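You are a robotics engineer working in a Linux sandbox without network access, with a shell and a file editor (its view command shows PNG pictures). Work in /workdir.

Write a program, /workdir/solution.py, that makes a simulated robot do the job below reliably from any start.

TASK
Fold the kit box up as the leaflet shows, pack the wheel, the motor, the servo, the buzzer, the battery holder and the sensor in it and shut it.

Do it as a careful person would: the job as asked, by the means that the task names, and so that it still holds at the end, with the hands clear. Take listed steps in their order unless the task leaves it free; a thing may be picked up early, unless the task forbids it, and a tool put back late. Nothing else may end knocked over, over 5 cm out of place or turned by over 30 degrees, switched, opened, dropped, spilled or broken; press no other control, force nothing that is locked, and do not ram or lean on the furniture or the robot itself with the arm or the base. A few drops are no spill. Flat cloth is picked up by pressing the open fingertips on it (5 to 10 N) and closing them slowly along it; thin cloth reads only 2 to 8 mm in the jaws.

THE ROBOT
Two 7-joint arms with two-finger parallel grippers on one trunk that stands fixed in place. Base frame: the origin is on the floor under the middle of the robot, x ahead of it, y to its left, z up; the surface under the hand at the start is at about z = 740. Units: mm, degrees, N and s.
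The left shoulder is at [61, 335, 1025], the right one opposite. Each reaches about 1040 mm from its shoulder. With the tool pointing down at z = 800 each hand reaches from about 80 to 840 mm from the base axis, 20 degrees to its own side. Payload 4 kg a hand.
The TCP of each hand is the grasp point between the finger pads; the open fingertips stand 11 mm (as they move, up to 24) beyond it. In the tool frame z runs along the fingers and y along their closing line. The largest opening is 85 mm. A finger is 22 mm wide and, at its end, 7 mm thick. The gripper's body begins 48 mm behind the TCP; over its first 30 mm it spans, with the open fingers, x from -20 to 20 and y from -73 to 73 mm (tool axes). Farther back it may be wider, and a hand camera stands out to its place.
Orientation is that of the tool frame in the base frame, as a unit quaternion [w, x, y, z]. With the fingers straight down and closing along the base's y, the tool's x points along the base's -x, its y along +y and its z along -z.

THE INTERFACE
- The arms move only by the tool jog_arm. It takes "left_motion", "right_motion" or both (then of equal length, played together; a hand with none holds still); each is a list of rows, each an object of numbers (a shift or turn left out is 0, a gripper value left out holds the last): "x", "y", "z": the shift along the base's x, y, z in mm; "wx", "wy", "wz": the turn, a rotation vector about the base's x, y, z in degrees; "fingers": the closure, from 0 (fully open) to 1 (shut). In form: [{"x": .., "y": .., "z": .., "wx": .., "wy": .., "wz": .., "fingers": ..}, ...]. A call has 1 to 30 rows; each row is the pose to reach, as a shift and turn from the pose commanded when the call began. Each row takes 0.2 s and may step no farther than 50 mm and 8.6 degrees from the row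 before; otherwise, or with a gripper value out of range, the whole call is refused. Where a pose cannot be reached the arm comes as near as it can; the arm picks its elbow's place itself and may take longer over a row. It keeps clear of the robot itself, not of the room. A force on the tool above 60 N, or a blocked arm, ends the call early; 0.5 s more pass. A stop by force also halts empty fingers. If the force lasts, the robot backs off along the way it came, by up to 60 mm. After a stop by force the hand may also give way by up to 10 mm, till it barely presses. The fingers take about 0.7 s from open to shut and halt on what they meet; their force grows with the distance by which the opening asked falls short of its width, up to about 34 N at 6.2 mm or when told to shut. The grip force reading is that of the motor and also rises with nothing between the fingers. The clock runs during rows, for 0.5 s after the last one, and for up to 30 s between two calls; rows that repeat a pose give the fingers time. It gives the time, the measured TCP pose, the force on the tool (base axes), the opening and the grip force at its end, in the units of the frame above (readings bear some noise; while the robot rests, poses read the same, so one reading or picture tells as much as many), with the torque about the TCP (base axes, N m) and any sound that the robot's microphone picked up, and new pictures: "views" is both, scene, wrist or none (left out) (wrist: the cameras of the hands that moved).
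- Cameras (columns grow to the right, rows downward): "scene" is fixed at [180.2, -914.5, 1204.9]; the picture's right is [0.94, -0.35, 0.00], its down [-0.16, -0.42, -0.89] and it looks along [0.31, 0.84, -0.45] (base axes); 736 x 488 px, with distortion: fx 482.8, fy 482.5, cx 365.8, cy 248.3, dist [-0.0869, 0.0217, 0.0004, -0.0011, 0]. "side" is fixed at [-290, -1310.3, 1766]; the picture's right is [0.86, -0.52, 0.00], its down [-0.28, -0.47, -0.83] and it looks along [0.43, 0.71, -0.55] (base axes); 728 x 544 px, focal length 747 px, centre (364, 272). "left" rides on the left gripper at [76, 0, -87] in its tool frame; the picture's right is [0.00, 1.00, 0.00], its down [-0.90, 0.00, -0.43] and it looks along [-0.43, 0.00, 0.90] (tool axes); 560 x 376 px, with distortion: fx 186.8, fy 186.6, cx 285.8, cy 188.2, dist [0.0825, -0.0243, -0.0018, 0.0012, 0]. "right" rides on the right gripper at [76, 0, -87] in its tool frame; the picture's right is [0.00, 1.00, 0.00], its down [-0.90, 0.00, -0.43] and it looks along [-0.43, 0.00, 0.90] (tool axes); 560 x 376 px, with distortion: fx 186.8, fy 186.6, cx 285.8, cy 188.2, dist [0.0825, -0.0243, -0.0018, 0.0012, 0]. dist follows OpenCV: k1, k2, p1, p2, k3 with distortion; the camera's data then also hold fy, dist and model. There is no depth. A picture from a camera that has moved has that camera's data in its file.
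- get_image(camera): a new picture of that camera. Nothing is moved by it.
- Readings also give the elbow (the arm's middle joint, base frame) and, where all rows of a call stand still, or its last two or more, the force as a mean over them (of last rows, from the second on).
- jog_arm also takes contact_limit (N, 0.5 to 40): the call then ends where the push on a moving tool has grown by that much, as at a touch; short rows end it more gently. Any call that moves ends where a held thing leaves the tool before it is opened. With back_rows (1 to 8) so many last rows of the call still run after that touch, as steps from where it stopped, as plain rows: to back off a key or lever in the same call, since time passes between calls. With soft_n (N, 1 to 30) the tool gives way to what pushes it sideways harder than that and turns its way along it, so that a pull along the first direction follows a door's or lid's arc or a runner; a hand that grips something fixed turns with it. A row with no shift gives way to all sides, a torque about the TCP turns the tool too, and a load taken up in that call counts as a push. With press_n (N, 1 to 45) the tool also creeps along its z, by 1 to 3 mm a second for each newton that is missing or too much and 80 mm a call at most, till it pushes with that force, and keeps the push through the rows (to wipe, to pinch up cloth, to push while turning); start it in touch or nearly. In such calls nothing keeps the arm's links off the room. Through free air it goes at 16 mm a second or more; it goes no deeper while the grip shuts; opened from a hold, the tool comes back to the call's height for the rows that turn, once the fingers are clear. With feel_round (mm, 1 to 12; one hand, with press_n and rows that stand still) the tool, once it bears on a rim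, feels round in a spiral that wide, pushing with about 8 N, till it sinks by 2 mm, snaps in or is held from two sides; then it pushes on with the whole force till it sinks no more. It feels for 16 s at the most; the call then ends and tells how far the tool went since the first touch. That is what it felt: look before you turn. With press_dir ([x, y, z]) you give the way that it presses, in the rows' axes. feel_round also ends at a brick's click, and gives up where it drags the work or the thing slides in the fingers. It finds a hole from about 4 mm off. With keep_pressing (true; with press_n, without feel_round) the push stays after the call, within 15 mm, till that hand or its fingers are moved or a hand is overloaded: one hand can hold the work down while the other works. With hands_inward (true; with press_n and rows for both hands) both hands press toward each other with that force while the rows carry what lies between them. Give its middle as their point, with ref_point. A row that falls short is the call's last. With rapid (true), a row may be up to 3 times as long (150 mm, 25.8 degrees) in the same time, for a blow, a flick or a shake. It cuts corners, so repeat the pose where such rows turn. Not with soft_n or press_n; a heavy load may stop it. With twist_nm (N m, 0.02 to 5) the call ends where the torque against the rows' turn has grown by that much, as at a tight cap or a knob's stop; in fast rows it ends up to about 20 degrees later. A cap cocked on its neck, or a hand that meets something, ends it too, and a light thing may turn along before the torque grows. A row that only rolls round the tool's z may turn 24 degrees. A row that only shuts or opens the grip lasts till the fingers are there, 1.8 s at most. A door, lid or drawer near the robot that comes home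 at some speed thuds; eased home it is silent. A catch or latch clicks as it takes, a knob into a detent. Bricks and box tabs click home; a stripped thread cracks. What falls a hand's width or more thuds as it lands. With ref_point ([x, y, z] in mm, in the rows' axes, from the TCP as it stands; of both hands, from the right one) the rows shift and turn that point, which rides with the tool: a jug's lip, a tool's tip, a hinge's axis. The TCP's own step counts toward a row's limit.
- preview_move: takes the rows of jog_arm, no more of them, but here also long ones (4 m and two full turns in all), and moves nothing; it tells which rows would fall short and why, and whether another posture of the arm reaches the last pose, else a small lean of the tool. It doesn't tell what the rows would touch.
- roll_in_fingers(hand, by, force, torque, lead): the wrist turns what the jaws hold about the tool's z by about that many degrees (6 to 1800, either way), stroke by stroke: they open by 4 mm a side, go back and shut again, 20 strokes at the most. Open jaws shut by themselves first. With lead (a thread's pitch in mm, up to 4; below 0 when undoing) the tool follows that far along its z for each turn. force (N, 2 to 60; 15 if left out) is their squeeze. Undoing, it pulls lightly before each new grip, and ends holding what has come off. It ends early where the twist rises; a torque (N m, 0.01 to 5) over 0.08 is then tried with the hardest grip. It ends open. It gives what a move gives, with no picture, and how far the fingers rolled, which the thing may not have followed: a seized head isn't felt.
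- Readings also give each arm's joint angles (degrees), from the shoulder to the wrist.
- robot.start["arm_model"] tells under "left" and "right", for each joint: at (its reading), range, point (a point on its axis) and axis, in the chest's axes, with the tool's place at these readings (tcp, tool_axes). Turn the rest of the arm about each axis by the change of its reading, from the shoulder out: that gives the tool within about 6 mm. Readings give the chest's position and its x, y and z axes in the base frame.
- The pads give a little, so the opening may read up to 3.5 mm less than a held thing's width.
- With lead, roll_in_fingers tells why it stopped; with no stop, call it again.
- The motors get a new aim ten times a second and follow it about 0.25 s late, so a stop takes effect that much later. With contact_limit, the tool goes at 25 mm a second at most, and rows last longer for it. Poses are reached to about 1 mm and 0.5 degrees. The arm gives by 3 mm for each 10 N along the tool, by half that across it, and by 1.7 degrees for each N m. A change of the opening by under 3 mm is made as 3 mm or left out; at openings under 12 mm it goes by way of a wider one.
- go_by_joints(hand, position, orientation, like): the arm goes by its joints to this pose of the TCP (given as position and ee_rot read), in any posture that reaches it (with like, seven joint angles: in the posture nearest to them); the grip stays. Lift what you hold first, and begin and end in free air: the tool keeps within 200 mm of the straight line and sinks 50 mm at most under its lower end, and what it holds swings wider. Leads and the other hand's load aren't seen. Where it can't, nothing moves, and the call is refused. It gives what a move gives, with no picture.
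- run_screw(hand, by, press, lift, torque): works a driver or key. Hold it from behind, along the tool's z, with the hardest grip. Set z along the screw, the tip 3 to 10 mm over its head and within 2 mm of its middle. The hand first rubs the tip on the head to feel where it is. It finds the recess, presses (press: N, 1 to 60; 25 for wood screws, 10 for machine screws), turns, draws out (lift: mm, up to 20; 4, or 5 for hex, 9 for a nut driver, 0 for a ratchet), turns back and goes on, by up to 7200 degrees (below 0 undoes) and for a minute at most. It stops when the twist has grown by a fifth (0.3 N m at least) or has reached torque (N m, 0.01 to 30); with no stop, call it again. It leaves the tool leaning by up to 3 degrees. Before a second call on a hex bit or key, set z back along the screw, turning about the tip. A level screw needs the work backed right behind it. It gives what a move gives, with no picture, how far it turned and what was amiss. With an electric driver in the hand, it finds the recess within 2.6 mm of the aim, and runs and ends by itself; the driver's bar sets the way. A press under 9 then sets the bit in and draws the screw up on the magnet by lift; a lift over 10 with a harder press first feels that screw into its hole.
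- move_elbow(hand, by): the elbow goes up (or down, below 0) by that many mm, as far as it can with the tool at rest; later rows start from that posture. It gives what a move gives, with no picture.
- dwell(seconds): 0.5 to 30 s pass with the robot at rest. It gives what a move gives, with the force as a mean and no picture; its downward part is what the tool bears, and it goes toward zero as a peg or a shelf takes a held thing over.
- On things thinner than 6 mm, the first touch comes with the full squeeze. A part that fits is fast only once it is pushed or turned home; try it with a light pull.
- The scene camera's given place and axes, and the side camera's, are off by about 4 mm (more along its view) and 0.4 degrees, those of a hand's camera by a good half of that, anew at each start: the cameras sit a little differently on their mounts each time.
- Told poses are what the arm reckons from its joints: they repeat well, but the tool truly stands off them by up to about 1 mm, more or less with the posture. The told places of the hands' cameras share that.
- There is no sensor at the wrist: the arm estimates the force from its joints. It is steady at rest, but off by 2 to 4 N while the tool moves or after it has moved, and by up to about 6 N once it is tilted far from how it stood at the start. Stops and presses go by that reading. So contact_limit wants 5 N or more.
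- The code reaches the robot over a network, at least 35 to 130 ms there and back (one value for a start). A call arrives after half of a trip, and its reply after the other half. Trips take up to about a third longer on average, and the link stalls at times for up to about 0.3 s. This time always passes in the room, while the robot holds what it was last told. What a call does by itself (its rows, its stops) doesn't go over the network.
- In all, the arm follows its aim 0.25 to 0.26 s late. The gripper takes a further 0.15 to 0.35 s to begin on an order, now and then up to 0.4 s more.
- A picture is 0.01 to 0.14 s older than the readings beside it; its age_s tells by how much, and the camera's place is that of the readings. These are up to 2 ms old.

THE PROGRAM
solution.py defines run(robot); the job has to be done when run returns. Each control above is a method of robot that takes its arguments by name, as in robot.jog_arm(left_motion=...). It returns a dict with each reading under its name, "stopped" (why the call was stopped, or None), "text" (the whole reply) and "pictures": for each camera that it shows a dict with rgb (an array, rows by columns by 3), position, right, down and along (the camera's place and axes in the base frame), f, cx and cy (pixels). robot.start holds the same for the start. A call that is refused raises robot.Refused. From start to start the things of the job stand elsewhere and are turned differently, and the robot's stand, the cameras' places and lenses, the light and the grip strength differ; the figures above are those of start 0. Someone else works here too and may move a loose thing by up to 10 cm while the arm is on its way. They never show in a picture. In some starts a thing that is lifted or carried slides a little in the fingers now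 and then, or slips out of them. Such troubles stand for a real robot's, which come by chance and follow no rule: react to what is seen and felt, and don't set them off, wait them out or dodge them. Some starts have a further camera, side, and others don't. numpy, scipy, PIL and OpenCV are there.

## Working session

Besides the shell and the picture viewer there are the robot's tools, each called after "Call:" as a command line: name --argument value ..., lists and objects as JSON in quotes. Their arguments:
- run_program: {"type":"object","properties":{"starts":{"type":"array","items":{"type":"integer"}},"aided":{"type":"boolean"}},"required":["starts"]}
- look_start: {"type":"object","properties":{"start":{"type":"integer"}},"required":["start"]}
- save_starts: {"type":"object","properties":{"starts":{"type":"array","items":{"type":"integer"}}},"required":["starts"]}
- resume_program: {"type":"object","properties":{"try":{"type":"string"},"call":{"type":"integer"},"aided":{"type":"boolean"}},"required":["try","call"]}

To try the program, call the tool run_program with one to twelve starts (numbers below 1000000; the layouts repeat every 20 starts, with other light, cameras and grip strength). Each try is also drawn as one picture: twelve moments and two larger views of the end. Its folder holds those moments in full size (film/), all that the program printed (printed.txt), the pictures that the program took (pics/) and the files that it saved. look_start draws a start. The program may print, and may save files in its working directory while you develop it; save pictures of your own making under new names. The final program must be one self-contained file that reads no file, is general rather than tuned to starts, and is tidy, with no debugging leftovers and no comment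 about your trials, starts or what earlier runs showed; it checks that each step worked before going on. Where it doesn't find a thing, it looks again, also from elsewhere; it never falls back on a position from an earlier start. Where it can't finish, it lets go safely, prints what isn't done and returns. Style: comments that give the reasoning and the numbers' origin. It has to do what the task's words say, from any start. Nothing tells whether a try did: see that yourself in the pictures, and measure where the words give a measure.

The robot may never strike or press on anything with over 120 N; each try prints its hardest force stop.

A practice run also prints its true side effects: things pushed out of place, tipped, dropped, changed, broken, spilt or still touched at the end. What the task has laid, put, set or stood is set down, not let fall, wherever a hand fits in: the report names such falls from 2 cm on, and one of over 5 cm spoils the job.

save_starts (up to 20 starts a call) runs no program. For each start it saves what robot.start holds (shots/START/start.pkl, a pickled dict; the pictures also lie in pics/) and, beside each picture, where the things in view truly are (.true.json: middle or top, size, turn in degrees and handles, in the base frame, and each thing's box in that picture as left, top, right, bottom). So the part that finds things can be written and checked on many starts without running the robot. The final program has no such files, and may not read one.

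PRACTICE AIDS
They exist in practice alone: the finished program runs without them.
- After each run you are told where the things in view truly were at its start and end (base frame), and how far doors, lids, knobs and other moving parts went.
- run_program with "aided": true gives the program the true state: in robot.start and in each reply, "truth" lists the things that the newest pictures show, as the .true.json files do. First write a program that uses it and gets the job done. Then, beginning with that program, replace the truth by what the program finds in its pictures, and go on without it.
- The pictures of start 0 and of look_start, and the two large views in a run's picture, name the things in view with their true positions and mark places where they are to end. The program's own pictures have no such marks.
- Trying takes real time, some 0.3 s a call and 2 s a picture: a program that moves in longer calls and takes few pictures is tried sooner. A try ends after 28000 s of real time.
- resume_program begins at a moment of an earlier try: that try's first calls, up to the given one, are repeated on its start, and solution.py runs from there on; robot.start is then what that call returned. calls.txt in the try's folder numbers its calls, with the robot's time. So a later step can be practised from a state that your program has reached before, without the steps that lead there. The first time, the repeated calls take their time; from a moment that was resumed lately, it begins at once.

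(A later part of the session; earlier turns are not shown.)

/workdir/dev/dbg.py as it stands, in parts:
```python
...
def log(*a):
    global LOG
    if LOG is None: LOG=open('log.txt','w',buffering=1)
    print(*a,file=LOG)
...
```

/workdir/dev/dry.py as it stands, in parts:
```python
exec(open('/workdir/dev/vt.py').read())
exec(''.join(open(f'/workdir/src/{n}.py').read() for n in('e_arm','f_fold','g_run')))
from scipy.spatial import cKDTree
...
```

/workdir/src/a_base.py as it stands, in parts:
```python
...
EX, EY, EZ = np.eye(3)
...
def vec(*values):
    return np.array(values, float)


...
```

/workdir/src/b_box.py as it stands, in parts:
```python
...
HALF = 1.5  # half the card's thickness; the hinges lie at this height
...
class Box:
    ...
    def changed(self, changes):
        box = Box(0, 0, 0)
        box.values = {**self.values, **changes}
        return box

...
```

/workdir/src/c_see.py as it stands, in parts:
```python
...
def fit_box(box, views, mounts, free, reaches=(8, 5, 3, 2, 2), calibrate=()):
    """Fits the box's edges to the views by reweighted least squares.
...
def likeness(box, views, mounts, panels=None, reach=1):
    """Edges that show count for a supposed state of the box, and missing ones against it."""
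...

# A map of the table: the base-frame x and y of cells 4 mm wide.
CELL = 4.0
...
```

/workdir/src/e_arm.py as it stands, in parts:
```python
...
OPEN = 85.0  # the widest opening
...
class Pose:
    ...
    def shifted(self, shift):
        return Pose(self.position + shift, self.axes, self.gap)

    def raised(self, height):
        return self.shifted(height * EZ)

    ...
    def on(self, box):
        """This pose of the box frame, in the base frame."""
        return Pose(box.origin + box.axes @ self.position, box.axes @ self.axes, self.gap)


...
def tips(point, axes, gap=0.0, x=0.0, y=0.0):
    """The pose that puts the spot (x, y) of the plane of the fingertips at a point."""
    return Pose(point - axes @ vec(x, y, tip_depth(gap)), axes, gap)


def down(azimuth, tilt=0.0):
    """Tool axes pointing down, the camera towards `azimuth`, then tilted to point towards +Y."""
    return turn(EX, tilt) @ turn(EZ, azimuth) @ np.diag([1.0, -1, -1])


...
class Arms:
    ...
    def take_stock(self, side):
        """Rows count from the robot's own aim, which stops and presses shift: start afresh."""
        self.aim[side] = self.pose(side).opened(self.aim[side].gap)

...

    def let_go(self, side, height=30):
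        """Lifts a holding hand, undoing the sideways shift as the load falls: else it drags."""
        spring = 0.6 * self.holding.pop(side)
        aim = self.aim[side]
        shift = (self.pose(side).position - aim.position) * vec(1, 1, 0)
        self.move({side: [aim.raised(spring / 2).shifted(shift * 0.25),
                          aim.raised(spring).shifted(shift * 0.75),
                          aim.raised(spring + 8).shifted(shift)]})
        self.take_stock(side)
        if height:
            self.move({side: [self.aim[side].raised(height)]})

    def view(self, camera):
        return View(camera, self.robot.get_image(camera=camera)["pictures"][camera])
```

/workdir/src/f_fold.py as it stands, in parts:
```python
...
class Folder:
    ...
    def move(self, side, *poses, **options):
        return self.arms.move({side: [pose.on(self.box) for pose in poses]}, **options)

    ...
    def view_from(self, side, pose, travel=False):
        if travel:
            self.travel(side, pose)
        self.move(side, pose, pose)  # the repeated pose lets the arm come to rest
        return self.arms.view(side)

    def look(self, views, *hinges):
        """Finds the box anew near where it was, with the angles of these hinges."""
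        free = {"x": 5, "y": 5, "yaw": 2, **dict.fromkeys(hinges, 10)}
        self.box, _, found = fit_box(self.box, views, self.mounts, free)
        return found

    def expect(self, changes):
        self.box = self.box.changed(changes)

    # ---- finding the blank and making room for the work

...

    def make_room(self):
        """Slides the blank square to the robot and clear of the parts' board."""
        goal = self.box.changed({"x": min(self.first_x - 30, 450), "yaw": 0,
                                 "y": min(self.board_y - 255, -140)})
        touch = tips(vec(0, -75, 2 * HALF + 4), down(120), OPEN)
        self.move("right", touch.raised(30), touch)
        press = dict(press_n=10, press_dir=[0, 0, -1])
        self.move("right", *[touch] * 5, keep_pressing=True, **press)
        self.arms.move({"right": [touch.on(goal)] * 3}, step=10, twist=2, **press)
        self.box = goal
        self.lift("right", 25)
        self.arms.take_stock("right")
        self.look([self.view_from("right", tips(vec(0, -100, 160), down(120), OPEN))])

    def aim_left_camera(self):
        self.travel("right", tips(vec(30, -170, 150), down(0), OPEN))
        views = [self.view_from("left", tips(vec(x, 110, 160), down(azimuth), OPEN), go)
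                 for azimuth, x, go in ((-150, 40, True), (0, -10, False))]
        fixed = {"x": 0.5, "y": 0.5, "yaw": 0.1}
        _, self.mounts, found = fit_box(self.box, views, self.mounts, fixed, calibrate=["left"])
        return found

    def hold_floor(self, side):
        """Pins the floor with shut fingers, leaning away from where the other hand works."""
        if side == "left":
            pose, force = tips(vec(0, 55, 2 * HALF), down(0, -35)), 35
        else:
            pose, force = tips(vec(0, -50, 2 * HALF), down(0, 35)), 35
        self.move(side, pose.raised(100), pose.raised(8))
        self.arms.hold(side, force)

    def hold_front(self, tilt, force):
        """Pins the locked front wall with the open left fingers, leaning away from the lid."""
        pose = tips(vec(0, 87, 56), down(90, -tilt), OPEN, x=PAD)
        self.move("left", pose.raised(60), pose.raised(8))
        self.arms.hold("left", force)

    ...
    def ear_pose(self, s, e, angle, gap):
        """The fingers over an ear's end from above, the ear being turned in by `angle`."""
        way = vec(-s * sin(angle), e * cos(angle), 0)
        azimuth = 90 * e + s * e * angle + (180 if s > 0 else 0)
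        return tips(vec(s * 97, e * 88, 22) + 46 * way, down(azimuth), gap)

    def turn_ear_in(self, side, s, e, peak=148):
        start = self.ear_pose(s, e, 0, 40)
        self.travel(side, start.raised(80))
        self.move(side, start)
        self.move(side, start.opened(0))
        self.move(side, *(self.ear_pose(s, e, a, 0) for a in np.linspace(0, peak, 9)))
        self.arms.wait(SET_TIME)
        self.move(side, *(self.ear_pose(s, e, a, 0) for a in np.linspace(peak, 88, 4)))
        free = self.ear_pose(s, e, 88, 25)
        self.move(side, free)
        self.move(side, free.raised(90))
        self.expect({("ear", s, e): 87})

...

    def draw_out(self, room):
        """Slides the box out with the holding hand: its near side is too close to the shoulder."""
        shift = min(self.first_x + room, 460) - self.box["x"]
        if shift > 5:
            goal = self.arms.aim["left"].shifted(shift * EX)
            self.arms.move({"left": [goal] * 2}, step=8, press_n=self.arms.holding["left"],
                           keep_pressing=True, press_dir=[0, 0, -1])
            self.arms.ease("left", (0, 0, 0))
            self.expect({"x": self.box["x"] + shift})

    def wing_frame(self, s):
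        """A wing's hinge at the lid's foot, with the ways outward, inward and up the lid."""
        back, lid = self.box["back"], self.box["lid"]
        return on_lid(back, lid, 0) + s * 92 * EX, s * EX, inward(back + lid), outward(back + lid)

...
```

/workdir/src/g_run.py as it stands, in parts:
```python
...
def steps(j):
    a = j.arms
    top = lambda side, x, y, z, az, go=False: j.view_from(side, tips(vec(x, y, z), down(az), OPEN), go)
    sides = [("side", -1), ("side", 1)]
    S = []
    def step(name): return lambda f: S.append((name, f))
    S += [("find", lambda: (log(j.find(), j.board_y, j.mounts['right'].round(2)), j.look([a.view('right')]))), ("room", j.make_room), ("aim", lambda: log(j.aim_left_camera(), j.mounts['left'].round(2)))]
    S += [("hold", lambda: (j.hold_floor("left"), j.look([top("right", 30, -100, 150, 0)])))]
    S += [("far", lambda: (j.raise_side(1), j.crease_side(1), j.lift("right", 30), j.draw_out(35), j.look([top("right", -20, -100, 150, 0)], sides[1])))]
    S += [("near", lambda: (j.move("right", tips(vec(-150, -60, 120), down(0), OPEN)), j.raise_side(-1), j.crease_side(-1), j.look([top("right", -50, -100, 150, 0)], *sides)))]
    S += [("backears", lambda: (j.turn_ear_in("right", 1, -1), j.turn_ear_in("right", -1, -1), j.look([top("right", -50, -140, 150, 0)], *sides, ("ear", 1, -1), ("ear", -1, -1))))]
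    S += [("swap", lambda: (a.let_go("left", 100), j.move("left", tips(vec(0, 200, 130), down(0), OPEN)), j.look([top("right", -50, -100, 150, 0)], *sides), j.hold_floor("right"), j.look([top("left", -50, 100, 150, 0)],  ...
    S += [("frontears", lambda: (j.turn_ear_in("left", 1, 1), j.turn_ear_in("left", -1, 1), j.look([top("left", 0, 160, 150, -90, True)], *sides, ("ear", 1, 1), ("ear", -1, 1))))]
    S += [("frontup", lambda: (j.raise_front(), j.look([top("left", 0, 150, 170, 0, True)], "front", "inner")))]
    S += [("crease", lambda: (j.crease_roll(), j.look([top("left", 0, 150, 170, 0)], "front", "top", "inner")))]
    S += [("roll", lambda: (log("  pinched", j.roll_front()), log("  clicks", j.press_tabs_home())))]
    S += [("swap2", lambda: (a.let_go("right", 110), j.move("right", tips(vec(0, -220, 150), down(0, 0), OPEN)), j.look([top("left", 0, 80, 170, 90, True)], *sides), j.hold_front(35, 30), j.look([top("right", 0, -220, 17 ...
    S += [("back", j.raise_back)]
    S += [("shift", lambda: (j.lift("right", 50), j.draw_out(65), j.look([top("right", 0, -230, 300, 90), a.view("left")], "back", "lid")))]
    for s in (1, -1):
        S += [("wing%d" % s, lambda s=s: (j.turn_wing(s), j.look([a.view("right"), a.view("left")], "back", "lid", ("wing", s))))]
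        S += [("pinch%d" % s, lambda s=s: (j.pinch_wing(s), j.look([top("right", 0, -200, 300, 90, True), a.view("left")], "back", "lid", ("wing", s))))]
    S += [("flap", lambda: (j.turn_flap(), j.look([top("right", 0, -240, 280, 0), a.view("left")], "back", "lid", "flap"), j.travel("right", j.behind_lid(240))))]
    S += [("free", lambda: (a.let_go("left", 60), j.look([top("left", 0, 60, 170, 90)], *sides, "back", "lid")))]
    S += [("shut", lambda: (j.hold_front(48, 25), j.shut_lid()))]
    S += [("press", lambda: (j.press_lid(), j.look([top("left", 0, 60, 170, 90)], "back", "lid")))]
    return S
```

```bash
cd /workdir; cat > dev/ed.py <<'E'
class Ed:
    def __init__(s,p): s.p='/workdir/src/'+p+'.py'; s.s=open(s.p).read()
    def r(s,a,b):
        assert s.s.count(a)>=1,a
        s.s=s.s.replace(a,b); return s
    def between(s,a,b,new):
        i=s.s.index(a); j=s.s.index(b,i+1) if b else len(s.s); s.s=s.s[:i]+new+s.s[j:]; return s
    def w(s): open(s.p,'w').write(s.s)
E
python3 - <<'E'
exec(open('dev/ed.py').read())
e=Ed('f_fold')
e.between('    def make_room','    def hold_floor','''    def aim_left_camera(self):
        self.move("right", tips(vec(0, -230, 160), down(90), OPEN))
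        views = [self.view_from("left", tips(vec(x, 110, 160), down(azimuth), OPEN), go)
                 for azimuth, x, go in ((-150, 40, True), (0, -10, False))]
        fixed = {"x": 0.5, "y": 0.5, "yaw": 0.1}
        _, self.mounts, found = fit_box(self.box, views, self.mounts, fixed, calibrate=["left"])
        return found

    def make_room(self):
        """Slides the blank square to the robot and clear of the parts' board."""
        goal = self.box.changed({"x": min(self.first_x - 30, 450), "yaw": 0,
                                 "y": min(self.board_y - 255, -140)})
        touch = {"left": tips(vec(0, 55, 2 * HALF + 5), down(0, -25)),
                 "right": tips(vec(0, -260, 2 * HALF + 5), down(0, 25))}
        self.arms.move({side: [pose.raised(80).on(self.box), pose.on(self.box)]
                        for side, pose in touch.items()})
        self.arms.slide({side: pose.on(goal) for side, pose in touch.items()})
        self.box = goal
        self.look([self.view_from("right", tips(vec(0, -130, 160), down(0), OPEN))])

''')
e.between('    def draw_out','    def wing_frame','''    def draw_out(self, room):
        """Slides the box out with the holding hand: its near side is too close to the shoulder."""
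        shift = min(self.first_x + room, 460) - self.box["x"]
        if shift > 10:
            force = self.arms.holding["left"]
            self.arms.let_go("left", 0)
            self.arms.slide({"left": self.arms.aim["left"].shifted(shift * EX)})
            self.expect({"x": self.box["x"] + shift})
            return True

''')
e.r('self.ear_pose(s, e, 0, 40)','self.ear_pose(s, e, -12, 50)').r("np.linspace(0, peak, 9)","np.linspace(-12, peak, 9)")
e.between('        free = {"x": 5','    def expect','''        free = {"x": 5, "y": 5, "yaw": 2, **dict.fromkeys(hinges, 10)}
        box, _, found = fit_box(self.box, views, self.mounts, free)
        if found < 0.5:
            box, _, found = fit_box(search_near(self.box, views, self.mounts), views, self.mounts, free)
        self.box = box
        return found

''').w()
e=Ed('c_see')
e.r('# A map of the table','''def search_near(box, views, mounts):
    """The likeliest place of a box that has shifted by up to 30 mm and turned by up to 8 degrees."""
    shifts = np.arange(-30, 31, 10)
    places = [box.changed({"x": box["x"] + x, "y": box["y"] + y, "yaw": box["yaw"] + yaw})
              for x in shifts for y in shifts for yaw in (-6, -3, 0, 3, 6)]
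    return max(places, key=lambda place: likeness(place, views, mounts, reach=5))


# A map of the table''').w()
e=Ed('e_arm')
e.r('    def let_go','''    def slide(self, goals):
        """Presses lightly on the card, from just above, draws it along to the goals and lifts off.

        The pads hold better than the table does; under a hard press the card would judder.
        """
        press = dict(press_n=12, press_dir=[0, 0, -1])
        self.move({side: [self.aim[side]] * 8 for side in goals}, keep_pressing=True, **press)
        self.move({side: [goal] * 2 for side, goal in goals.items()}, step=8, twist=1.5, **press)
        self.move({side: [goal.raised(12), goal.raised(30)] for side, goal in goals.items()})
        for side in goals:
            self.take_stock(side)

    def let_go''').w()
e=Ed('g_run')
e.r('''("room", j.make_room), ("aim", lambda: log(j.aim_left_camera(), j.mounts['left'].round(2)))]''','''("aim", lambda: log(j.aim_left_camera(), j.mounts['left'].round(2))), ("room", j.make_room)]''')
e.r('j.draw_out(35), j.look([top("right", -20, -100, 150, 0)], sides[1])','(j.draw_out(35) and (j.look([top("right", -20, -100, 150, 0)], sides[1]), j.hold_floor("left"))), j.look([top("right", -20, -100, 150, 0)], sides[1])')
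e.r('j.draw_out(65), j.look([top("right", 0, -230, 300, 90), a.view("left")], "back", "lid")','(j.draw_out(65) and (j.look([top("right", 0, -230, 300, 90), a.view("left")], "back", "lid"), j.hold_front(35, 30))), j.look([top("right", 0, -230, 300, 90), a.view("left")], "back", "lid")').w()
E
sed -i 's/self.move(side, pose.raised(100), pose.raised(8))/self.move(side, pose.raised(60), pose.raised(8))/' src/f_fold.py; ./mkd frontup
```

```text
(no output)
```

Call:
run_program --starts '[18,6]' --aided true

```text
start 18: the program ran to its end; ended at 257 s after 119 calls; force stops 0; side effects: kit box is still touched; picture: runs/049_start18/film.png
truly, at the start (base frame, mm): kit box middle [376.0, -79.0, 741.0], turned -179.0 degrees; wheel middle [543.0, 255.0, 758.0], turned -131.0 degrees; kit box inside top [376.0, -81.0, 743.0], turned -179.0 degrees; motor middle [473.0, 314.0, 760.0], turned -39.0 degrees; servo middle [421.0, 254.0, 759.0], turned -44.0 degrees; buzzer middle [488.0, 192.0, 758.0], turned -46.0 degrees; battery holder middle [401.0, 377.0, 758.0], turned -43.0 degrees; sensor middle [348.0, 317.0, 758.0], turned -38.0 degrees; kit box front wall middle [374.0, 39.0, 741.0], turned to -0.0 degrees (shut 90.0, open 0.0); kit box wall top middle [374.0, 69.0, 741.0], turned to -0.0 degrees (shut 90.0, open 0.0); kit box inner wall middle [373.0, 98.0, 741.0], turned to -0.0 degrees (shut 90.0, open 0.0); kit box left side middle [499.0, -77.0, 741.0], turned to 0.0 degrees (shut 90.0, open 0.0); kit box right side middle [253.0, -81.0, 741.0], turned to 0.0 degrees (shut 90.0, open 0.0); kit box left front ear middle [497.0, 40.0, 741.0], turned to -0.0 degrees (shut 90.0, open 0.0); kit box right front ear middle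 [251.0, 37.0, 741.0], turned to -0.0 degrees (shut 90.0, open 0.0); kit box back wall middle [378.0, -197.0, 741.0], turned to -0.0 degrees (shut 90.0, open 0.0)
truly, at the end (base frame, mm): kit box middle [396.0, -133.0, 741.0], turned 177.0 degrees; wheel middle [543.0, 255.0, 758.0], turned -131.0 degrees; kit box inside top [396.0, -135.0, 743.0], turned 177.0 degrees; motor middle [473.0, 314.0, 760.0], turned -39.0 degrees; servo middle [421.0, 254.0, 759.0], turned -44.0 degrees; buzzer middle [488.0, 192.0, 758.0], turned -46.0 degrees; battery holder middle [401.0, 377.0, 758.0], turned -43.0 degrees; sensor middle [348.0, 317.0, 758.0], turned -38.0 degrees; kit box back wall middle [389.0, -251.0, 742.0], turned to 0.4 degrees (shut 90.0, open 0.0); kit box left back ear middle [458.0, -227.0, 769.0], turned to 85.3 degrees (shut 90.0, open 0.0); kit box right back ear middle [322.0, -220.0, 770.0], turned to 85.3 degrees (shut 90.0, open 0.0); kit box left side middle [493.0, -138.0, 768.0], turned to 88.5 degrees (shut 90.0, open 0.0); kit box right side middle [297.0, -128.0, 768.0], turned to 86.0 degrees (shut 90.0, open 0.0); kit box wall top middle [404.0, 15.0, 742.0], turned to -0.0 degrees (shut 90.0, open 0.0); kit box inner wall middle [405.0, 44.0, 742.0], turned to -0.0 degrees (shut 90.0, open 0.0); kit box right front ear middle [331.0, -39.0, 770.0], turned to 85.5 degrees (shut 90.0, open 0.0)
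truly, parts that move: kit box front wall turns from 90 (shut) to 0 (open) degrees: -0 at the start, -0 to 0.4 on the way, 0.3 at the end; kit box wall top turns from 90 (shut) to 0 (open) degrees: -0 at the start, -0 to -0 on the way, -0 at the end; kit box inner wall turns from 90 (shut) to 0 (open) degrees: -0 at the start, -0 to -0 on the way, -0 at the end; kit box left side turns from 90 (shut) to 0 (open) degrees: 0 at the start, 0 to 153.7 on the way, 88.5 at the end; kit box right side turns from 90 (shut) to 0 (open) degrees: 0 at the start, 0 to 147.7 on the way, 86 at the end; kit box left front ear turns from 90 (shut) to 0 (open) degrees: -0 at the start, -54.2 to 147.9 on the way, 85.5 at the end; kit box right front ear turns from 90 (shut) to 0 (open) degrees: -0 at the start, -31.3 to 147.8 on the way, 85.5 at the end; kit box back wall turns from 90 (shut) to 0 (open) degrees: -0 at the start, -0.2 to 0.4 on the way, 0.4 at the end

start 6: the program ran to its end; ended at 258 s after 119 calls; force stops 0; side effects: kit box is still touched; picture: runs/049_start6/film.png
truly, at the start (base frame, mm): kit box middle [454.0, -112.0, 741.0], turned -158.0 degrees; wheel middle [541.0, 137.0, 758.0], turned 157.0 degrees; kit box inside top [454.0, -113.0, 743.0], turned -158.0 degrees; motor middle [575.0, 222.0, 760.0], turned -111.0 degrees; servo middle [503.0, 254.0, 759.0], turned -116.0 degrees; buzzer middle [464.0, 171.0, 758.0], turned -118.0 degrees; battery holder middle [614.0, 311.0, 758.0], turned -115.0 degrees; sensor middle [540.0, 342.0, 758.0], turned -110.0 degrees; kit box front wall middle [410.0, -2.0, 741.0], turned to -0.0 degrees (shut 90.0, open 0.0); kit box wall top middle [398.0, 26.0, 741.0], turned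 to -0.0 degrees (shut 90.0, open 0.0); kit box inner wall middle [387.0, 53.0, 741.0], turned to -0.0 degrees (shut 90.0, open 0.0); kit box right front ear middle [296.0, -48.0, 741.0], turned to -0.0 degrees (shut 90.0, open 0.0); kit box right side middle [339.0, -157.0, 741.0], turned to 0.0 degrees (shut 90.0, open 0.0); kit box left front ear middle [524.0, 43.0, 741.0], turned to -0.0 degrees (shut 90.0, open 0.0); kit box left side middle [568.0, -66.0, 741.0], turned to 0.0 degrees (shut 90.0, open 0.0); goods board middle [542.0, 246.0, 744.0], turned 157.0 degrees
truly, at the end (base frame, mm): kit box middle [453.0, -159.0, 741.0], turned -177.0 degrees; wheel middle [541.0, 137.0, 758.0], turned 157.0 degrees; kit box inside top [453.0, -161.0, 743.0], turned -177.0 degrees; motor middle [575.0, 222.0, 760.0], turned -111.0 degrees; servo middle [503.0, 254.0, 759.0], turned -116.0 degrees; buzzer middle [464.0, 171.0, 758.0], turned -118.0 degrees; battery holder middle [614.0, 311.0, 758.0], turned -115.0 degrees; sensor middle [540.0, 342.0, 758.0], turned -110.0 degrees; kit box back wall middle [459.0, -278.0, 742.0], turned to 0.3 degrees (shut 90.0, open 0.0); kit box right back ear middle [389.0, -254.0, 770.0], turned to 85.7 degrees (shut 90.0, open 0.0); kit box left back ear middle [526.0, -246.0, 769.0], turned to 85.3 degrees (shut 90.0, open 0.0); kit box right side middle [355.0, -165.0, 768.0], turned to 86.5 degrees (shut 90.0, open 0.0); kit box left side middle [550.0, -154.0, 768.0], turned to 87.0 degrees (shut 90.0, open 0.0); kit box wall top middle [444.0, -12.0, 742.0], turned to -0.0 degrees (shut 90.0, open 0.0); kit box inner wall middle [442.0, 18.0, 742.0], turned to -0.0 degrees (shut 90.0, open 0.0); kit box right front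 ear middle [378.0, -73.0, 770.0], turned to 85.3 degrees (shut 90.0, open 0.0)
truly, parts that move: kit box front wall turns from 90 (shut) to 0 (open) degrees: -0 at the start, -0 to 0.8 on the way, 0.7 at the end; kit box wall top turns from 90 (shut) to 0 (open) degrees: -0 at the start, -0 to -0 on the way, -0 at the end; kit box inner wall turns from 90 (shut) to 0 (open) degrees: -0 at the start, -0 to -0 on the way, -0 at the end; kit box right front ear turns from 90 (shut) to 0 (open) degrees: -0 at the start, -35.7 to 147.4 on the way, 85.3 at the end; kit box right side turns from 90 (shut) to 0 (open) degrees: 0 at the start, 0 to 148.7 on the way, 86.5 at the end; kit box left front ear turns from 90 (shut) to 0 (open) degrees: -0 at the start, -42.8 to 148.3 on the way, 85.7 at the end; kit box left side turns from 90 (shut) to 0 (open) degrees: 0 at the start, 0 to 150.6 on the way, 87 at the end; kit box back wall turns from 90 (shut) to 0 (open) degrees: -0 at the start, -1 to 0.4 on the way, 0.3 at the end
```

```bash
cd /workdir; ./lg
```

```text
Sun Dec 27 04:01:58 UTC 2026
=== runs/049_start18
# find call 0 t=0 real 0
0.85498320268757 132.0 [ 0.25 -0.11 -0.11  0.93 -2.71 -4.08]
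  look 9 377,-80,0.6 d[0.2, 0.2, -0.0] err[0.5, -0.9, -0.4] q0.88
# aim call 9 t=20 real 10
0.8303715670436187 [-0.19  0.14 -0.26  2.28  1.54  2.61]
# room call 16 t=42 real 19
  look 22 355,-128,-0.8 d[9.1, 11.5, -0.8] err[0.5, -0.5, 0.2] q0.80
# hold call 22 t=54 real 27
  look 28 356,-129,-0.8 d[0.3, -0.4, -0.0] err[0.8, -0.9, 0.2] q0.74
# far call 28 t=60 real 33
  STOP 38 stopped in row 5 (right hand): the held thing left the tool; the commanded pose is now the measured one
  look 46 395,-134,-4.1 d[-16.3, -5.3, -3.3] err[-0.0, -1.2, -0.1] q0.67 side+=71/87 (ear+- -25) (ear++ -25)
  look 52 396,-135,-4.2 d[0.7, -0.6, -0.1] err[0.7, -0.8, -0.2] q0.69 side+=74/87 (ear++ -25)
# near call 52 t=101 real 62
  STOP 63 stopped in row 4 (right hand): the held thing left the tool; the commanded pose is now the measured one
  look 66 396,-134,-3.5 d[0.5, 0.5, 0.7] err[-0.7, -0.3, -0.5] q0.69 side-=85/85 side+=75/87 (ear-- -13) (ear-+ -13) (ear++ -25)
# backears call 66 t=128 real 82
  look 86 397,-136,-3.5 d[0.3, -1.2, -0.0] err[0.5, -1.5, -0.5] q0.73 side-=86/86 side+=91/88 ear+-=82/85 ear--=82/85 (ear-+ -13) (ear++ -25)
# swap call 86 t=182 real 126
  look 91 396,-134,-3.4 d[-0.7, 1.5, 0.1] err[0.8, -1.0, -0.4] q0.71 side-=86/86 side+=94/88 (ear-- 85) (ear-+ -13) (ear+- 85) (ear++ -25)
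  look 97 394,-134,-3.3 d[-1.8, -0.0, 0.0] err[-1.0, -1.0, -0.3] q0.61 side-=86/86 side+=92/88 (ear-- 85) (ear-+ -13) (ear+- 85)
# frontears call 97 t=195 real 135
  look 119 395,-134,-3.1 d[1.2, -0.4, 0.2] err[-0.8, -1.4, -0.1] q0.74 side-=86/86 side+=90/88 ear++=87/86 ear-+=87/86 (ear+- 85)
# finished 119 257.3 182
=== runs/049_start6
# find call 0 t=0 real 0
0.8168373151308305 92.0 [ 0.04  0.04 -0.07  0.75 -0.78  1.22]
  look 9 453,-112,21.9 d[-0.1, 0.2, 0.0] err[-1.1, 0.3, -0.1] q0.88
# aim call 9 t=19 real 10
0.8183254344391785 [ 0.06 -0.13  0.02  1.26  1.07 -2.77]
# room call 16 t=41 real 20
  look 22 429,-156,5.1 d[6.4, 7.2, 5.1] err[-0.6, 0.2, 0.1] q0.78
# hold call 22 t=54 real 32
  look 28 430,-157,5.1 d[0.8, -1.0, -0.0] err[-0.9, 0.2, 0.1] q0.71
# far call 28 t=61 real 37
  STOP 38 stopped in row 4 (right hand): the held thing left the tool; the commanded pose is now the measured one
  look 46 451,-160,3.1 d[-8.6, -2.9, -2.0] err[-0.6, -0.7, 0.1] q0.67 side+=75/86 (ear+- -18) (ear++ -18)
  look 52 452,-160,3.0 d[0.3, -0.7, -0.1] err[-1.3, -0.4, -0.0] q0.69 side+=77/86 (ear++ -18)
# near call 52 t=101 real 64
  STOP 63 stopped in row 6 (right hand): the held thing left the tool; the commanded pose is now the measured one
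  look 66 453,-160,3.4 d[0.9, -0.1, 0.5] err[-1.4, -0.5, 0.4] q0.72 side-=85/86 side+=77/86 (ear-- -15) (ear-+ -16) (ear++ -18)
# backears call 66 t=128 real 86
  look 86 452,-160,3.6 d[-1.0, 0.0, 0.2] err[-1.3, -0.5, 0.6] q0.74 side-=86/86 side+=86/87 ear+-=82/85 ear--=86/86 (ear-+ -15) (ear++ -18)
# swap call 86 t=182 real 129
  look 91 451,-160,3.6 d[-0.6, 0.7, -0.0] err[-1.0, -0.8, 0.6] q0.76 side-=86/86 side+=84/87 (ear-+ -15) (ear++ -18)
  look 97 453,-159,3.4 d[1.7, 0.8, -0.1] err[0.7, 0.0, -0.6] q0.62 side-=86/86 side+=89/87 (ear-+ -15)
# frontears call 97 t=195 real 138
  look 119 452,-159,3.3 d[-0.2, -0.2, -0.1] err[-0.5, -0.2, 0.3] q0.65 side-=87/86 side+=87/87 ear++=86/86 ear-+=87/85
# finished 119 258.1 190
```

```bash
cd /workdir; wc -l src/* dev/dbg.py; cat mkd; cat lg; cat src/a_base.py src/b_box.py
```

```text
   58 src/a_base.py
  121 src/b_box.py
  236 src/c_see.py
  218 src/e_arm.py
  442 src/f_fold.py
   28 src/g_run.py
   60 dev/dbg.py
 1163 total
#!/bin/bash
# mkd [until] [verbose steps] [run_dir step]
cd /workdir; cat src/[a-z]_*.py dev/dbg.py > solution.py
echo "UNTIL='$1'; VERBOSE='$2'.split(',')" >> solution.py
if [ -n "$3" ]; then python3 - "$3" "$4" >> solution.py <<'P'
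import pickle,sys
n,b=pickle.load(open(f'runs/{sys.argv[1]}/states.pkl','rb'))[sys.argv[2]]
print(f"RESUME=({sys.argv[2]!r},{n},{b!r})"); print('resume at call',n,file=sys.stderr)
P
fi
python3 -m py_compile solution.py
#!/bin/bash
cd /workdir; date; n=${2:-$(ls runs|tail -1|cut -d_ -f1)}; for d in runs/${n}*; do echo "=== $d"; cut -c1-${1:-200} $d/log.txt; done
"""Folds the kit box as its leaflet shows, packs the six parts and shuts the lid.

Units are mm, degrees, N and s.  Most poses are given in the box frame: its origin is on the
table under the middle of the box's floor, Y points to the front wall (the one that rolls over),
X to the far side and Z up.
"""
import re

import cv2
import numpy as np
from scipy import ndimage
from scipy.spatial.transform import Rotation

HANDS = ("left", "right")
TABLE = 740.0  # the table's height, from the task
EX, EY, EZ = np.eye(3)


class GiveUp(Exception):
    """The job can't go on safely."""


# ---------------------------------------------------------------------------- geometry

def vec(*values):
    return np.array(values, float)


def unit(v):
    return v / np.linalg.norm(v, axis=-1, keepdims=True)


def sin(angle):
    return np.sin(np.radians(angle))


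def cos(angle):
    return np.cos(np.radians(angle))


def wrap(angle, period=360):
    return (angle + period / 2) % period - period / 2


def turn(axis, angle):
    """The matrix of a turn about a unit axis."""
    k = np.array([[0, -axis[2], axis[1]], [axis[2], 0, -axis[0]], [-axis[1], axis[0], 0]])
    return np.eye(3) + sin(angle) * k + (1 - cos(angle)) * k @ k


def from_rotvec(rotvec):
    return Rotation.from_rotvec(rotvec, degrees=True).as_matrix()


def to_rotvec(matrix):
    return Rotation.from_matrix(matrix).as_rotvec(degrees=True)


# ---------------------------------------------------------------------------- the box

HALF = 1.5  # half the card's thickness; the hinges lie at this height
WALL = 53.5  # a wall's height between its hinges
LID = 172.0  # the lid's depth between its hinges


def both_halves(half):
    return half + [(-x, y) for x, y in reversed(half)]


def cutting_pattern():
    """Each panel's parent, a point on its hinge, its way out from there and its flat outline.

    The sizes are measured on rectified pictures of the flat blank.
    """
    panels = {
        "floor": (None, None, None, both_halves([(96.5, -91.5), (96.5, 91.5)])),
        "front": ("floor", (0, 91.5), EY, both_halves([(96.5, 91.5), (96.5, 145)])),
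        "top": ("front", (0, 145), EY, both_halves([(94, 145), (94, 151.5)])),
        "inner": ("top", (0, 151.5), EY, both_halves([(94, 151.5), (91, 203)])),
        "back": ("floor", (0, -91.5), -EY, both_halves([(96.5, -145), (96.5, -91.5)])),
        "lid": ("back", (0, -145), -EY, both_halves([(92, -317), (92, -145)])),
        "flap": ("lid", (0, -317), -EY, both_halves([(75.5, -361.5), (86.5, -317)])),
    }
    for s in (-1, 1):
        def mirrored(points, e=1):
            return [(s * x, e * y) for x, y in points]
        panels["side", s] = ("floor", (s * 96.5, 0), s * EX, mirrored(
            [(96.5, -88), (149.3, -88), (149.3, 88), (96.5, 88)]))
        for e in (-1, 1):
            panels["ear", s, e] = (("side", s), (0, e * 88), e * EY, mirrored(
                [(99.5, 88), (147.5, 88), (147.5, 129.5), (137.5, 148), (99.5, 148)], e))
        panels["wing", s] = ("lid", (s * 92, 0), s * EX, mirrored(
            [(92, -150), (105, -155), (117, -166), (127, -181), (136.5, -200), (136.5, -294.5),
             (92, -309.5)]))
    return panels


PANELS = cutting_pattern()
HINGES = [name for name in PANELS if name != "floor"]


class Box:
    """The box's place (x, y, z, yaw) and the angle of each hinge, 0 being flat."""

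    def __init__(self, x, y, yaw):
        self.values = {"x": x, "y": y, "z": TABLE, "yaw": yaw, **dict.fromkeys(HINGES, 0.0)}

    def __getitem__(self, key):
        return self.values[key]

    def changed(self, changes):
        box = Box(0, 0, 0)
        box.values = {**self.values, **changes}
        return box

    @property
    def origin(self):
        return vec(self["x"], self["y"], self["z"])

    @property
    def axes(self):
        return turn(EZ, self["yaw"])

    def frames(self):
        """For each panel, the turn and shift that take its flat mid-plane to the base frame."""
        frames = {"floor": (self.axes, self.origin + HALF * EZ)}
        for name in HINGES:
            parent, hinge, out, _ = PANELS[name]
            r, t = frames[parent]
            fold, hinge = turn(vec(out[1], -out[0], 0), self[name]), vec(*hinge, 0)
            frames[name] = (r @ fold, t + r @ (hinge - fold @ hinge))
        return frames


def panel_sides(name):
    """Yields the ends and the outward normal of each side of a panel's outline."""
    corners = np.array([(*p, 0) for p in PANELS[name][3]], float)
    for a, b in zip(corners, np.roll(corners, -1, 0)):
        out = unit(np.cross(b - a, EZ))
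        yield a, b, out * np.sign(out @ (a - corners.mean(0)))


def panel_faces(name):
    """The panel as a convex slab: the normals and offsets of its faces."""
    faces = [(out, out @ a) for a, _, out in panel_sides(name)] + [(EZ, HALF), (-EZ, HALF)]
    return np.array([n for n, _ in faces]), np.array([d for _, d in faces])


def edge_samples():
    """Points 7 mm apart on every panel's outline, with what is known of each."""
    rows = []
    for index, name in enumerate(PANELS):
        for a, b, out in panel_sides(name):
            length = np.linalg.norm(b - a)
            own_hinge = name != "floor" and out @ PANELS[name][2] < -0.99 and abs(
                out @ (a - vec(*PANELS[name][1], 0))) < 0.1
            count = int(length // 7) if length > 12 else 0
            for k in range(count):
                rows.append((index, a + (b - a) * (k + 0.5) / count, unit(b - a), out, own_hinge))
    return [np.array(column) for column in zip(*rows)]


FACES = {name: panel_faces(name) for name in PANELS}
EDGE_PANEL, EDGE_POINT, EDGE_ALONG, EDGE_OUT, EDGE_IS_HINGE = edge_samples()


def first_hit(frames, eye, points):
    """How far from the eye the ray towards each point first meets the box (inf if never)."""
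    rays, nearest = unit(points - eye), np.full(len(points), np.inf)
    for name, (r, t) in frames.items():
        normals, offsets = FACES[name]
        slope = rays @ r @ normals.T + 1e-12
        reach = (offsets - normals @ ((eye - t) @ r)) / slope
        enter = np.where(slope < 0, reach, 0).max(1)
        leave = np.where(slope > 0, reach, np.inf).min(1)
        nearest = np.minimum(nearest, np.where(enter < leave, enter, np.inf))
    return nearest
```

```bash
cd /workdir; cat src/c_see.py
```

```text
# ---------------------------------------------------------------------------- seeing the box

class View:
    """One picture, with the two measures that the box's edges are found by."""

    def __init__(self, camera, picture):
        self.camera, self.picture = camera, picture
        self.rgb = cv2.GaussianBlur(np.asarray(picture["rgb"], np.float32), (0, 0), 0.6)
        total = self.rgb.sum(2)
        # Brown card is much redder than the grey table, in shade as in light.
        self.brown = (self.rgb[..., 0] - self.rgb[..., 2]) / (total + 20)
        self.light = np.log(total + 20)

    def mounted(self, mount):
        """The camera's place and axes, corrected by a turn and a shift in its own axes."""
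        axes = np.array([self.picture[k] for k in ("right", "down", "along")], float).T
        return vec(*self.picture["position"]) + axes @ mount[3:], axes @ from_rotvec(mount[:3])

    def project(self, points, mount):
        """Pixels of base-frame points; those outside the lens model's range lie far off."""
        eye, axes = self.mounted(mount)
        pic, p = self.picture, (points - eye) @ axes
        depth = np.maximum(p[..., 2], 1)
        x, y = p[..., 0] / depth, p[..., 1] / depth
        r2 = x * x + y * y
        k1, k2, p1, p2, k3 = pic.get("dist", np.zeros(5))
        scale = 1 + k1 * r2 + k2 * r2 ** 2 + k3 * r2 ** 3
        u = pic["f"] * (x * scale + 2 * p1 * x * y + p2 * (r2 + 2 * x * x)) + pic["cx"]
        v = pic.get("fy", pic["f"]) * (y * scale + p1 * (r2 + 2 * y * y) + 2 * p2 * x * y)
        return np.where((r2 < 3.3)[..., None], np.stack([u, v + pic["cy"]], -1), -1e4)

    def holds(self, pixels, border=3):
        rows, columns = self.light.shape
        return ((pixels > border) & (pixels < vec(columns, rows) - 1 - border)).all(-1)


def sample(image, pixels):
    pixels = pixels.astype(np.float32)
    return cv2.remap(image, pixels[..., 0], pixels[..., 1], cv2.INTER_LINEAR,
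                     borderMode=cv2.BORDER_REPLICATE)


OUTLINE, CREASE, OVERLAP = range(3)  # card against the room, a flat crease, card against card


class Edges:
    """Those edge samples of a box in a supposed state that one view ought to show."""

    def __init__(self, box, view, mount, panels=None):
        frames, (eye, _) = box.frames(), view.mounted(mount)
        names = list(PANELS)
        keep = np.isin(EDGE_PANEL, [names.index(name) for name in panels or names])
        self.view, self.panel, self.local = view, EDGE_PANEL[keep], EDGE_POINT[keep]
        r = np.array([r for r, _ in frames.values()])[self.panel]
        along, out = (np.einsum("nij,nj->ni", r, d[keep]) for d in (EDGE_ALONG, EDGE_OUT))
        ray = self.place(frames) - eye
        aside = unit(np.cross(along, ray))
        aside *= np.sign((aside * out).sum(1))[:, None]
        flat = np.array([abs(box.values.get(name, 0)) < 12 for name in names])[self.panel]
        crease = EDGE_IS_HINGE[keep] & flat & ((ray * r[:, :, 2]).sum(1) < 0)
        # Of a cut edge's two arrises, the one farther out in the picture bounds the card.
        face = np.where(crease, 1, np.sign((aside * r[:, :, 2]).sum(1)))
        self.local = self.local + np.outer(face, HALF * EZ)
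        points = self.place(frames)
        distance = np.linalg.norm(points - eye, axis=1)
        pixel = distance[:, None] / view.picture["f"]
        seen = first_hit(frames, eye, points - 0.5 * aside) > distance - 8
        behind = np.minimum(*(first_hit(frames, eye, points + k * pixel * aside) for k in (1, 5)))
        self.kind = np.where(crease, CREASE, np.where(np.isinf(behind), OUTLINE, OVERLAP))
        self.pixels = view.project(points, mount)
        tangent = unit(view.project(points + along, mount) - self.pixels + 1e-9)
        normal = tangent[:, ::-1] * vec(1, -1)
        outward = view.project(points + aside, mount) - self.pixels
        self.normal = normal * np.sign((normal * outward).sum(1))[:, None]
        self.select(seen & view.holds(self.pixels) & (crease | (behind > distance + 12)))

    def select(self, keep):
        for key in ("panel", "local", "kind", "pixels", "normal"):
            setattr(self, key, getattr(self, key)[keep])

    def place(self, frames):
        r, t = (np.array(part)[self.panel] for part in zip(*frames.values()))
        return np.einsum("nij,nj->ni", r, self.local) + t

    def responses(self, reach):
        """How much the picture looks like each edge, at every half pixel within reach.

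        About 1 for a clear edge.  The fingers are black, so nothing counts next to black.
        """
        steps = np.arange(-2 * reach - 6, 2 * reach + 7) / 2
        line = self.pixels[:, None] + steps[:, None] * self.normal[:, None]
        tangent = (self.normal[:, ::-1] * vec(1, -1))[:, None]
        brown, light = (np.mean([sample(image, line + k * tangent) for k in (-2, -1, 0, 1, 2)], 0)
                        for image in (self.view.brown, self.view.light))

        def at(profile, k):
            return profile[:, 6 + k:profile.shape[1] - 6 + k]
        by_kind = [(at(brown, -2) - at(brown, 2)) / 0.07,
                   (np.minimum(at(light, -6), at(light, 6))
                    - (at(light, -1) + at(light, 0) + at(light, 1)) / 3) / 0.04,
                   abs(at(light, -2) - at(light, 2)) / 0.10]
        card = at(brown, -6) > 0.10
        unhidden = np.minimum(at(light, -6), at(light, 6)) > np.log(150)
        return np.choose(self.kind[:, None], by_kind) * (card & unhidden)

    def match(self, reach):
        """Keeps the samples whose edge is found, and moves their pixels onto it."""
        if not len(self.kind):
            return
        response = self.responses(reach)
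        steps = np.arange(-2 * reach, 2 * reach + 1) / 2
        best = (response * (1 - 0.4 * (steps / reach) ** 2)).argmax(1).clip(1, len(steps) - 2)
        a, b, c = (response[np.arange(len(best)), best + k] for k in (-1, 0, 1))
        peak = steps[best] + ((a - c) / np.minimum(a - 2 * b + c, -1e-6) / 4).clip(-0.5, 0.5)
        self.pixels = self.pixels + peak[:, None] * self.normal
        self.select((b > 0.5) & (np.minimum(a, c) > 0) & (b > 0.9 * np.maximum(a, c)))


def fit_box(box, views, mounts, free, reaches=(8, 5, 3, 2, 2), calibrate=()):
    """Fits the box's edges to the views by reweighted least squares.

    `free` gives each value that may change with how far it may be off; the mounts of the cameras
    in `calibrate` are fitted too.  Returns the box, the mounts and the share of outline found.
    """
    keys = list(free)
    # By the task's figures a hand camera sits off by about 0.25 degrees and 2.5 mm.
    spread = np.concatenate([list(free.values())] + [[0.3] * 3 + [3.0] * 3] * len(calibrate))
    prior = np.concatenate([[box[key] for key in keys]] + [np.zeros(6)] * len(calibrate))
    x = np.concatenate([prior[:len(keys)]] + [mounts[camera] for camera in calibrate])

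    def unpack(x):
        fitted = dict(zip(calibrate, x[len(keys):].reshape(-1, 6)))
        return box.changed(dict(zip(keys, x))), {**mounts, **fitted}

    def misses(x, edges):
        state, mount = unpack(x)
        frames = state.frames()
        return np.concatenate([((e.view.project(e.place(frames), mount[e.view.camera]) - e.pixels)
                                * e.normal).sum(1) for e in edges])

    for reach in reaches:
        state, mount = unpack(x)
        edges = [Edges(state, view, mount[view.camera]) for view in views]
        expected = sum((e.kind != OVERLAP).sum() for e in edges)
        for e in edges:
            e.match(reach)
        kinds = np.concatenate([e.kind for e in edges])
        miss = misses(x, edges)
        slope = np.array([(misses(x + d, edges) - miss) * 100 for d in np.eye(len(x)) / 100]).T
        step = np.zeros(len(x))
        for scale in np.geomspace(reach, max(0.7, reach / 4), 6):
            # Neighbouring samples err alike, so each counts as good to 1 px (2 px on card).
            weight = np.where(kinds == OVERLAP, 0.25, 1) / (1 + ((miss + slope @ step) / scale) ** 2) ** 2
            step = -np.linalg.solve(slope.T * weight @ slope + np.diag(spread ** -2.0),
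                                    slope.T @ (weight * miss) + (x - prior) / spread ** 2)
        x = x + step
    found = ((abs(miss + slope @ step) < 1.2) & (kinds != OVERLAP)).sum()
    return (*unpack(x), found / max(expected, 1))


def family(name):
    """A panel and all that hangs on it."""
    return [name] + [kin for child in HINGES if PANELS[child][0] == name for kin in family(child)]


def likeness(box, views, mounts, panels=None, reach=1):
    """Edges that show count for a supposed state of the box, and missing ones against it."""
    total = 0.0
    for view in views:
        edges = Edges(box, view, mounts[view.camera], panels)
        if len(edges.kind):
            response = edges.responses(reach)
            told = (response != 0).any(1) | (edges.kind != OVERLAP)
            total += (response.max(1).clip(0, 1) - 0.5)[told].sum()
    return total


def search_near(box, views, mounts):
    """The likeliest place of a box that has shifted by up to 30 mm and turned by up to 8 degrees."""
    shifts = np.arange(-30, 31, 10)
    places = [box.changed({"x": box["x"] + x, "y": box["y"] + y, "yaw": box["yaw"] + yaw})
              for x in shifts for y in shifts for yaw in (-6, -3, 0, 3, 6)]
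    return max(places, key=lambda place: likeness(place, views, mounts, reach=5))


# A map of the table: the base-frame x and y of cells 4 mm wide.
CELL = 4.0
MAP_X, MAP_Y = np.meshgrid(np.arange(0, 1000, CELL), np.arange(-800, 600, CELL))


def brown_map(views, mounts):
    """For each cell, from -1 (bare table) to 1 (card or wood); 0 where it isn't seen."""
    cells = np.stack([MAP_X, MAP_Y, np.full(MAP_X.shape, TABLE + 2 * HALF)], -1)
    votes = np.zeros(MAP_X.shape, np.float32)
    for view in views:
        pixels = view.project(cells, mounts[view.camera])
        brown = sample(view.brown, pixels)
        seen = view.holds(pixels) & (sample(view.light, pixels) > np.log(120))
        # The table and the card are the two commonest colours: part them half way.
        middle = np.mean(np.percentile(brown[seen], [25, 92]))
        votes += np.tanh((brown - middle) / 0.03) * seen
    return votes.clip(-1, 1)


def blank_shape(yaw, middle, size):
    """The flat blank drawn in cells, with the middle of its floor at `middle`."""
    shape = np.zeros(size, np.uint8)
    for *_, outline in PANELS.values():
        corners = np.array(outline) @ turn(EZ, yaw)[:2, :2].T / CELL + middle
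        cv2.fillPoly(shape, [np.round(corners).astype(np.int32)], 1)
    return shape


def find_blank(views, mounts):
    """Roughly finds the flat blank: a brown patch of its shape, with a margin that isn't brown."""
    votes, square = brown_map(views, mounts), np.ones((11, 11), np.uint8)
    best = (-np.inf, None)
    for yaw in np.arange(-45, 46, 2.0):
        shape = blank_shape(yaw, 110, (221, 221))
        rim = 2.0 * shape - 0.7 * cv2.erode(shape, square) - cv2.dilate(shape, square)
        score = cv2.filter2D(votes, -1, rim, borderType=cv2.BORDER_CONSTANT)
        if score.max() > best[0]:
            cell = np.unravel_index(score.argmax(), score.shape)
            best = (score.max(), Box(MAP_X[cell], MAP_Y[cell], yaw))
    return best[1]


def board_edge(box, views, mounts, x):
    """The y at which the parts' board begins, in the lane of the front fingers at this x."""
    middle = vec(box["x"] - MAP_X[0, 0], box["y"] - MAP_Y[0, 0]) / CELL
    blank = cv2.dilate(blank_shape(box["yaw"], middle, MAP_X.shape), np.ones((5, 5), np.uint8))
    wood = ndimage.binary_opening((brown_map(views, mounts) > 0.3) & (blank == 0), np.ones((2, 2)))
    lane = wood & (abs(MAP_X - x) < 90) & (MAP_Y > box["y"] + 100)
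    return MAP_Y[lane].min() if lane.any() else np.inf
```

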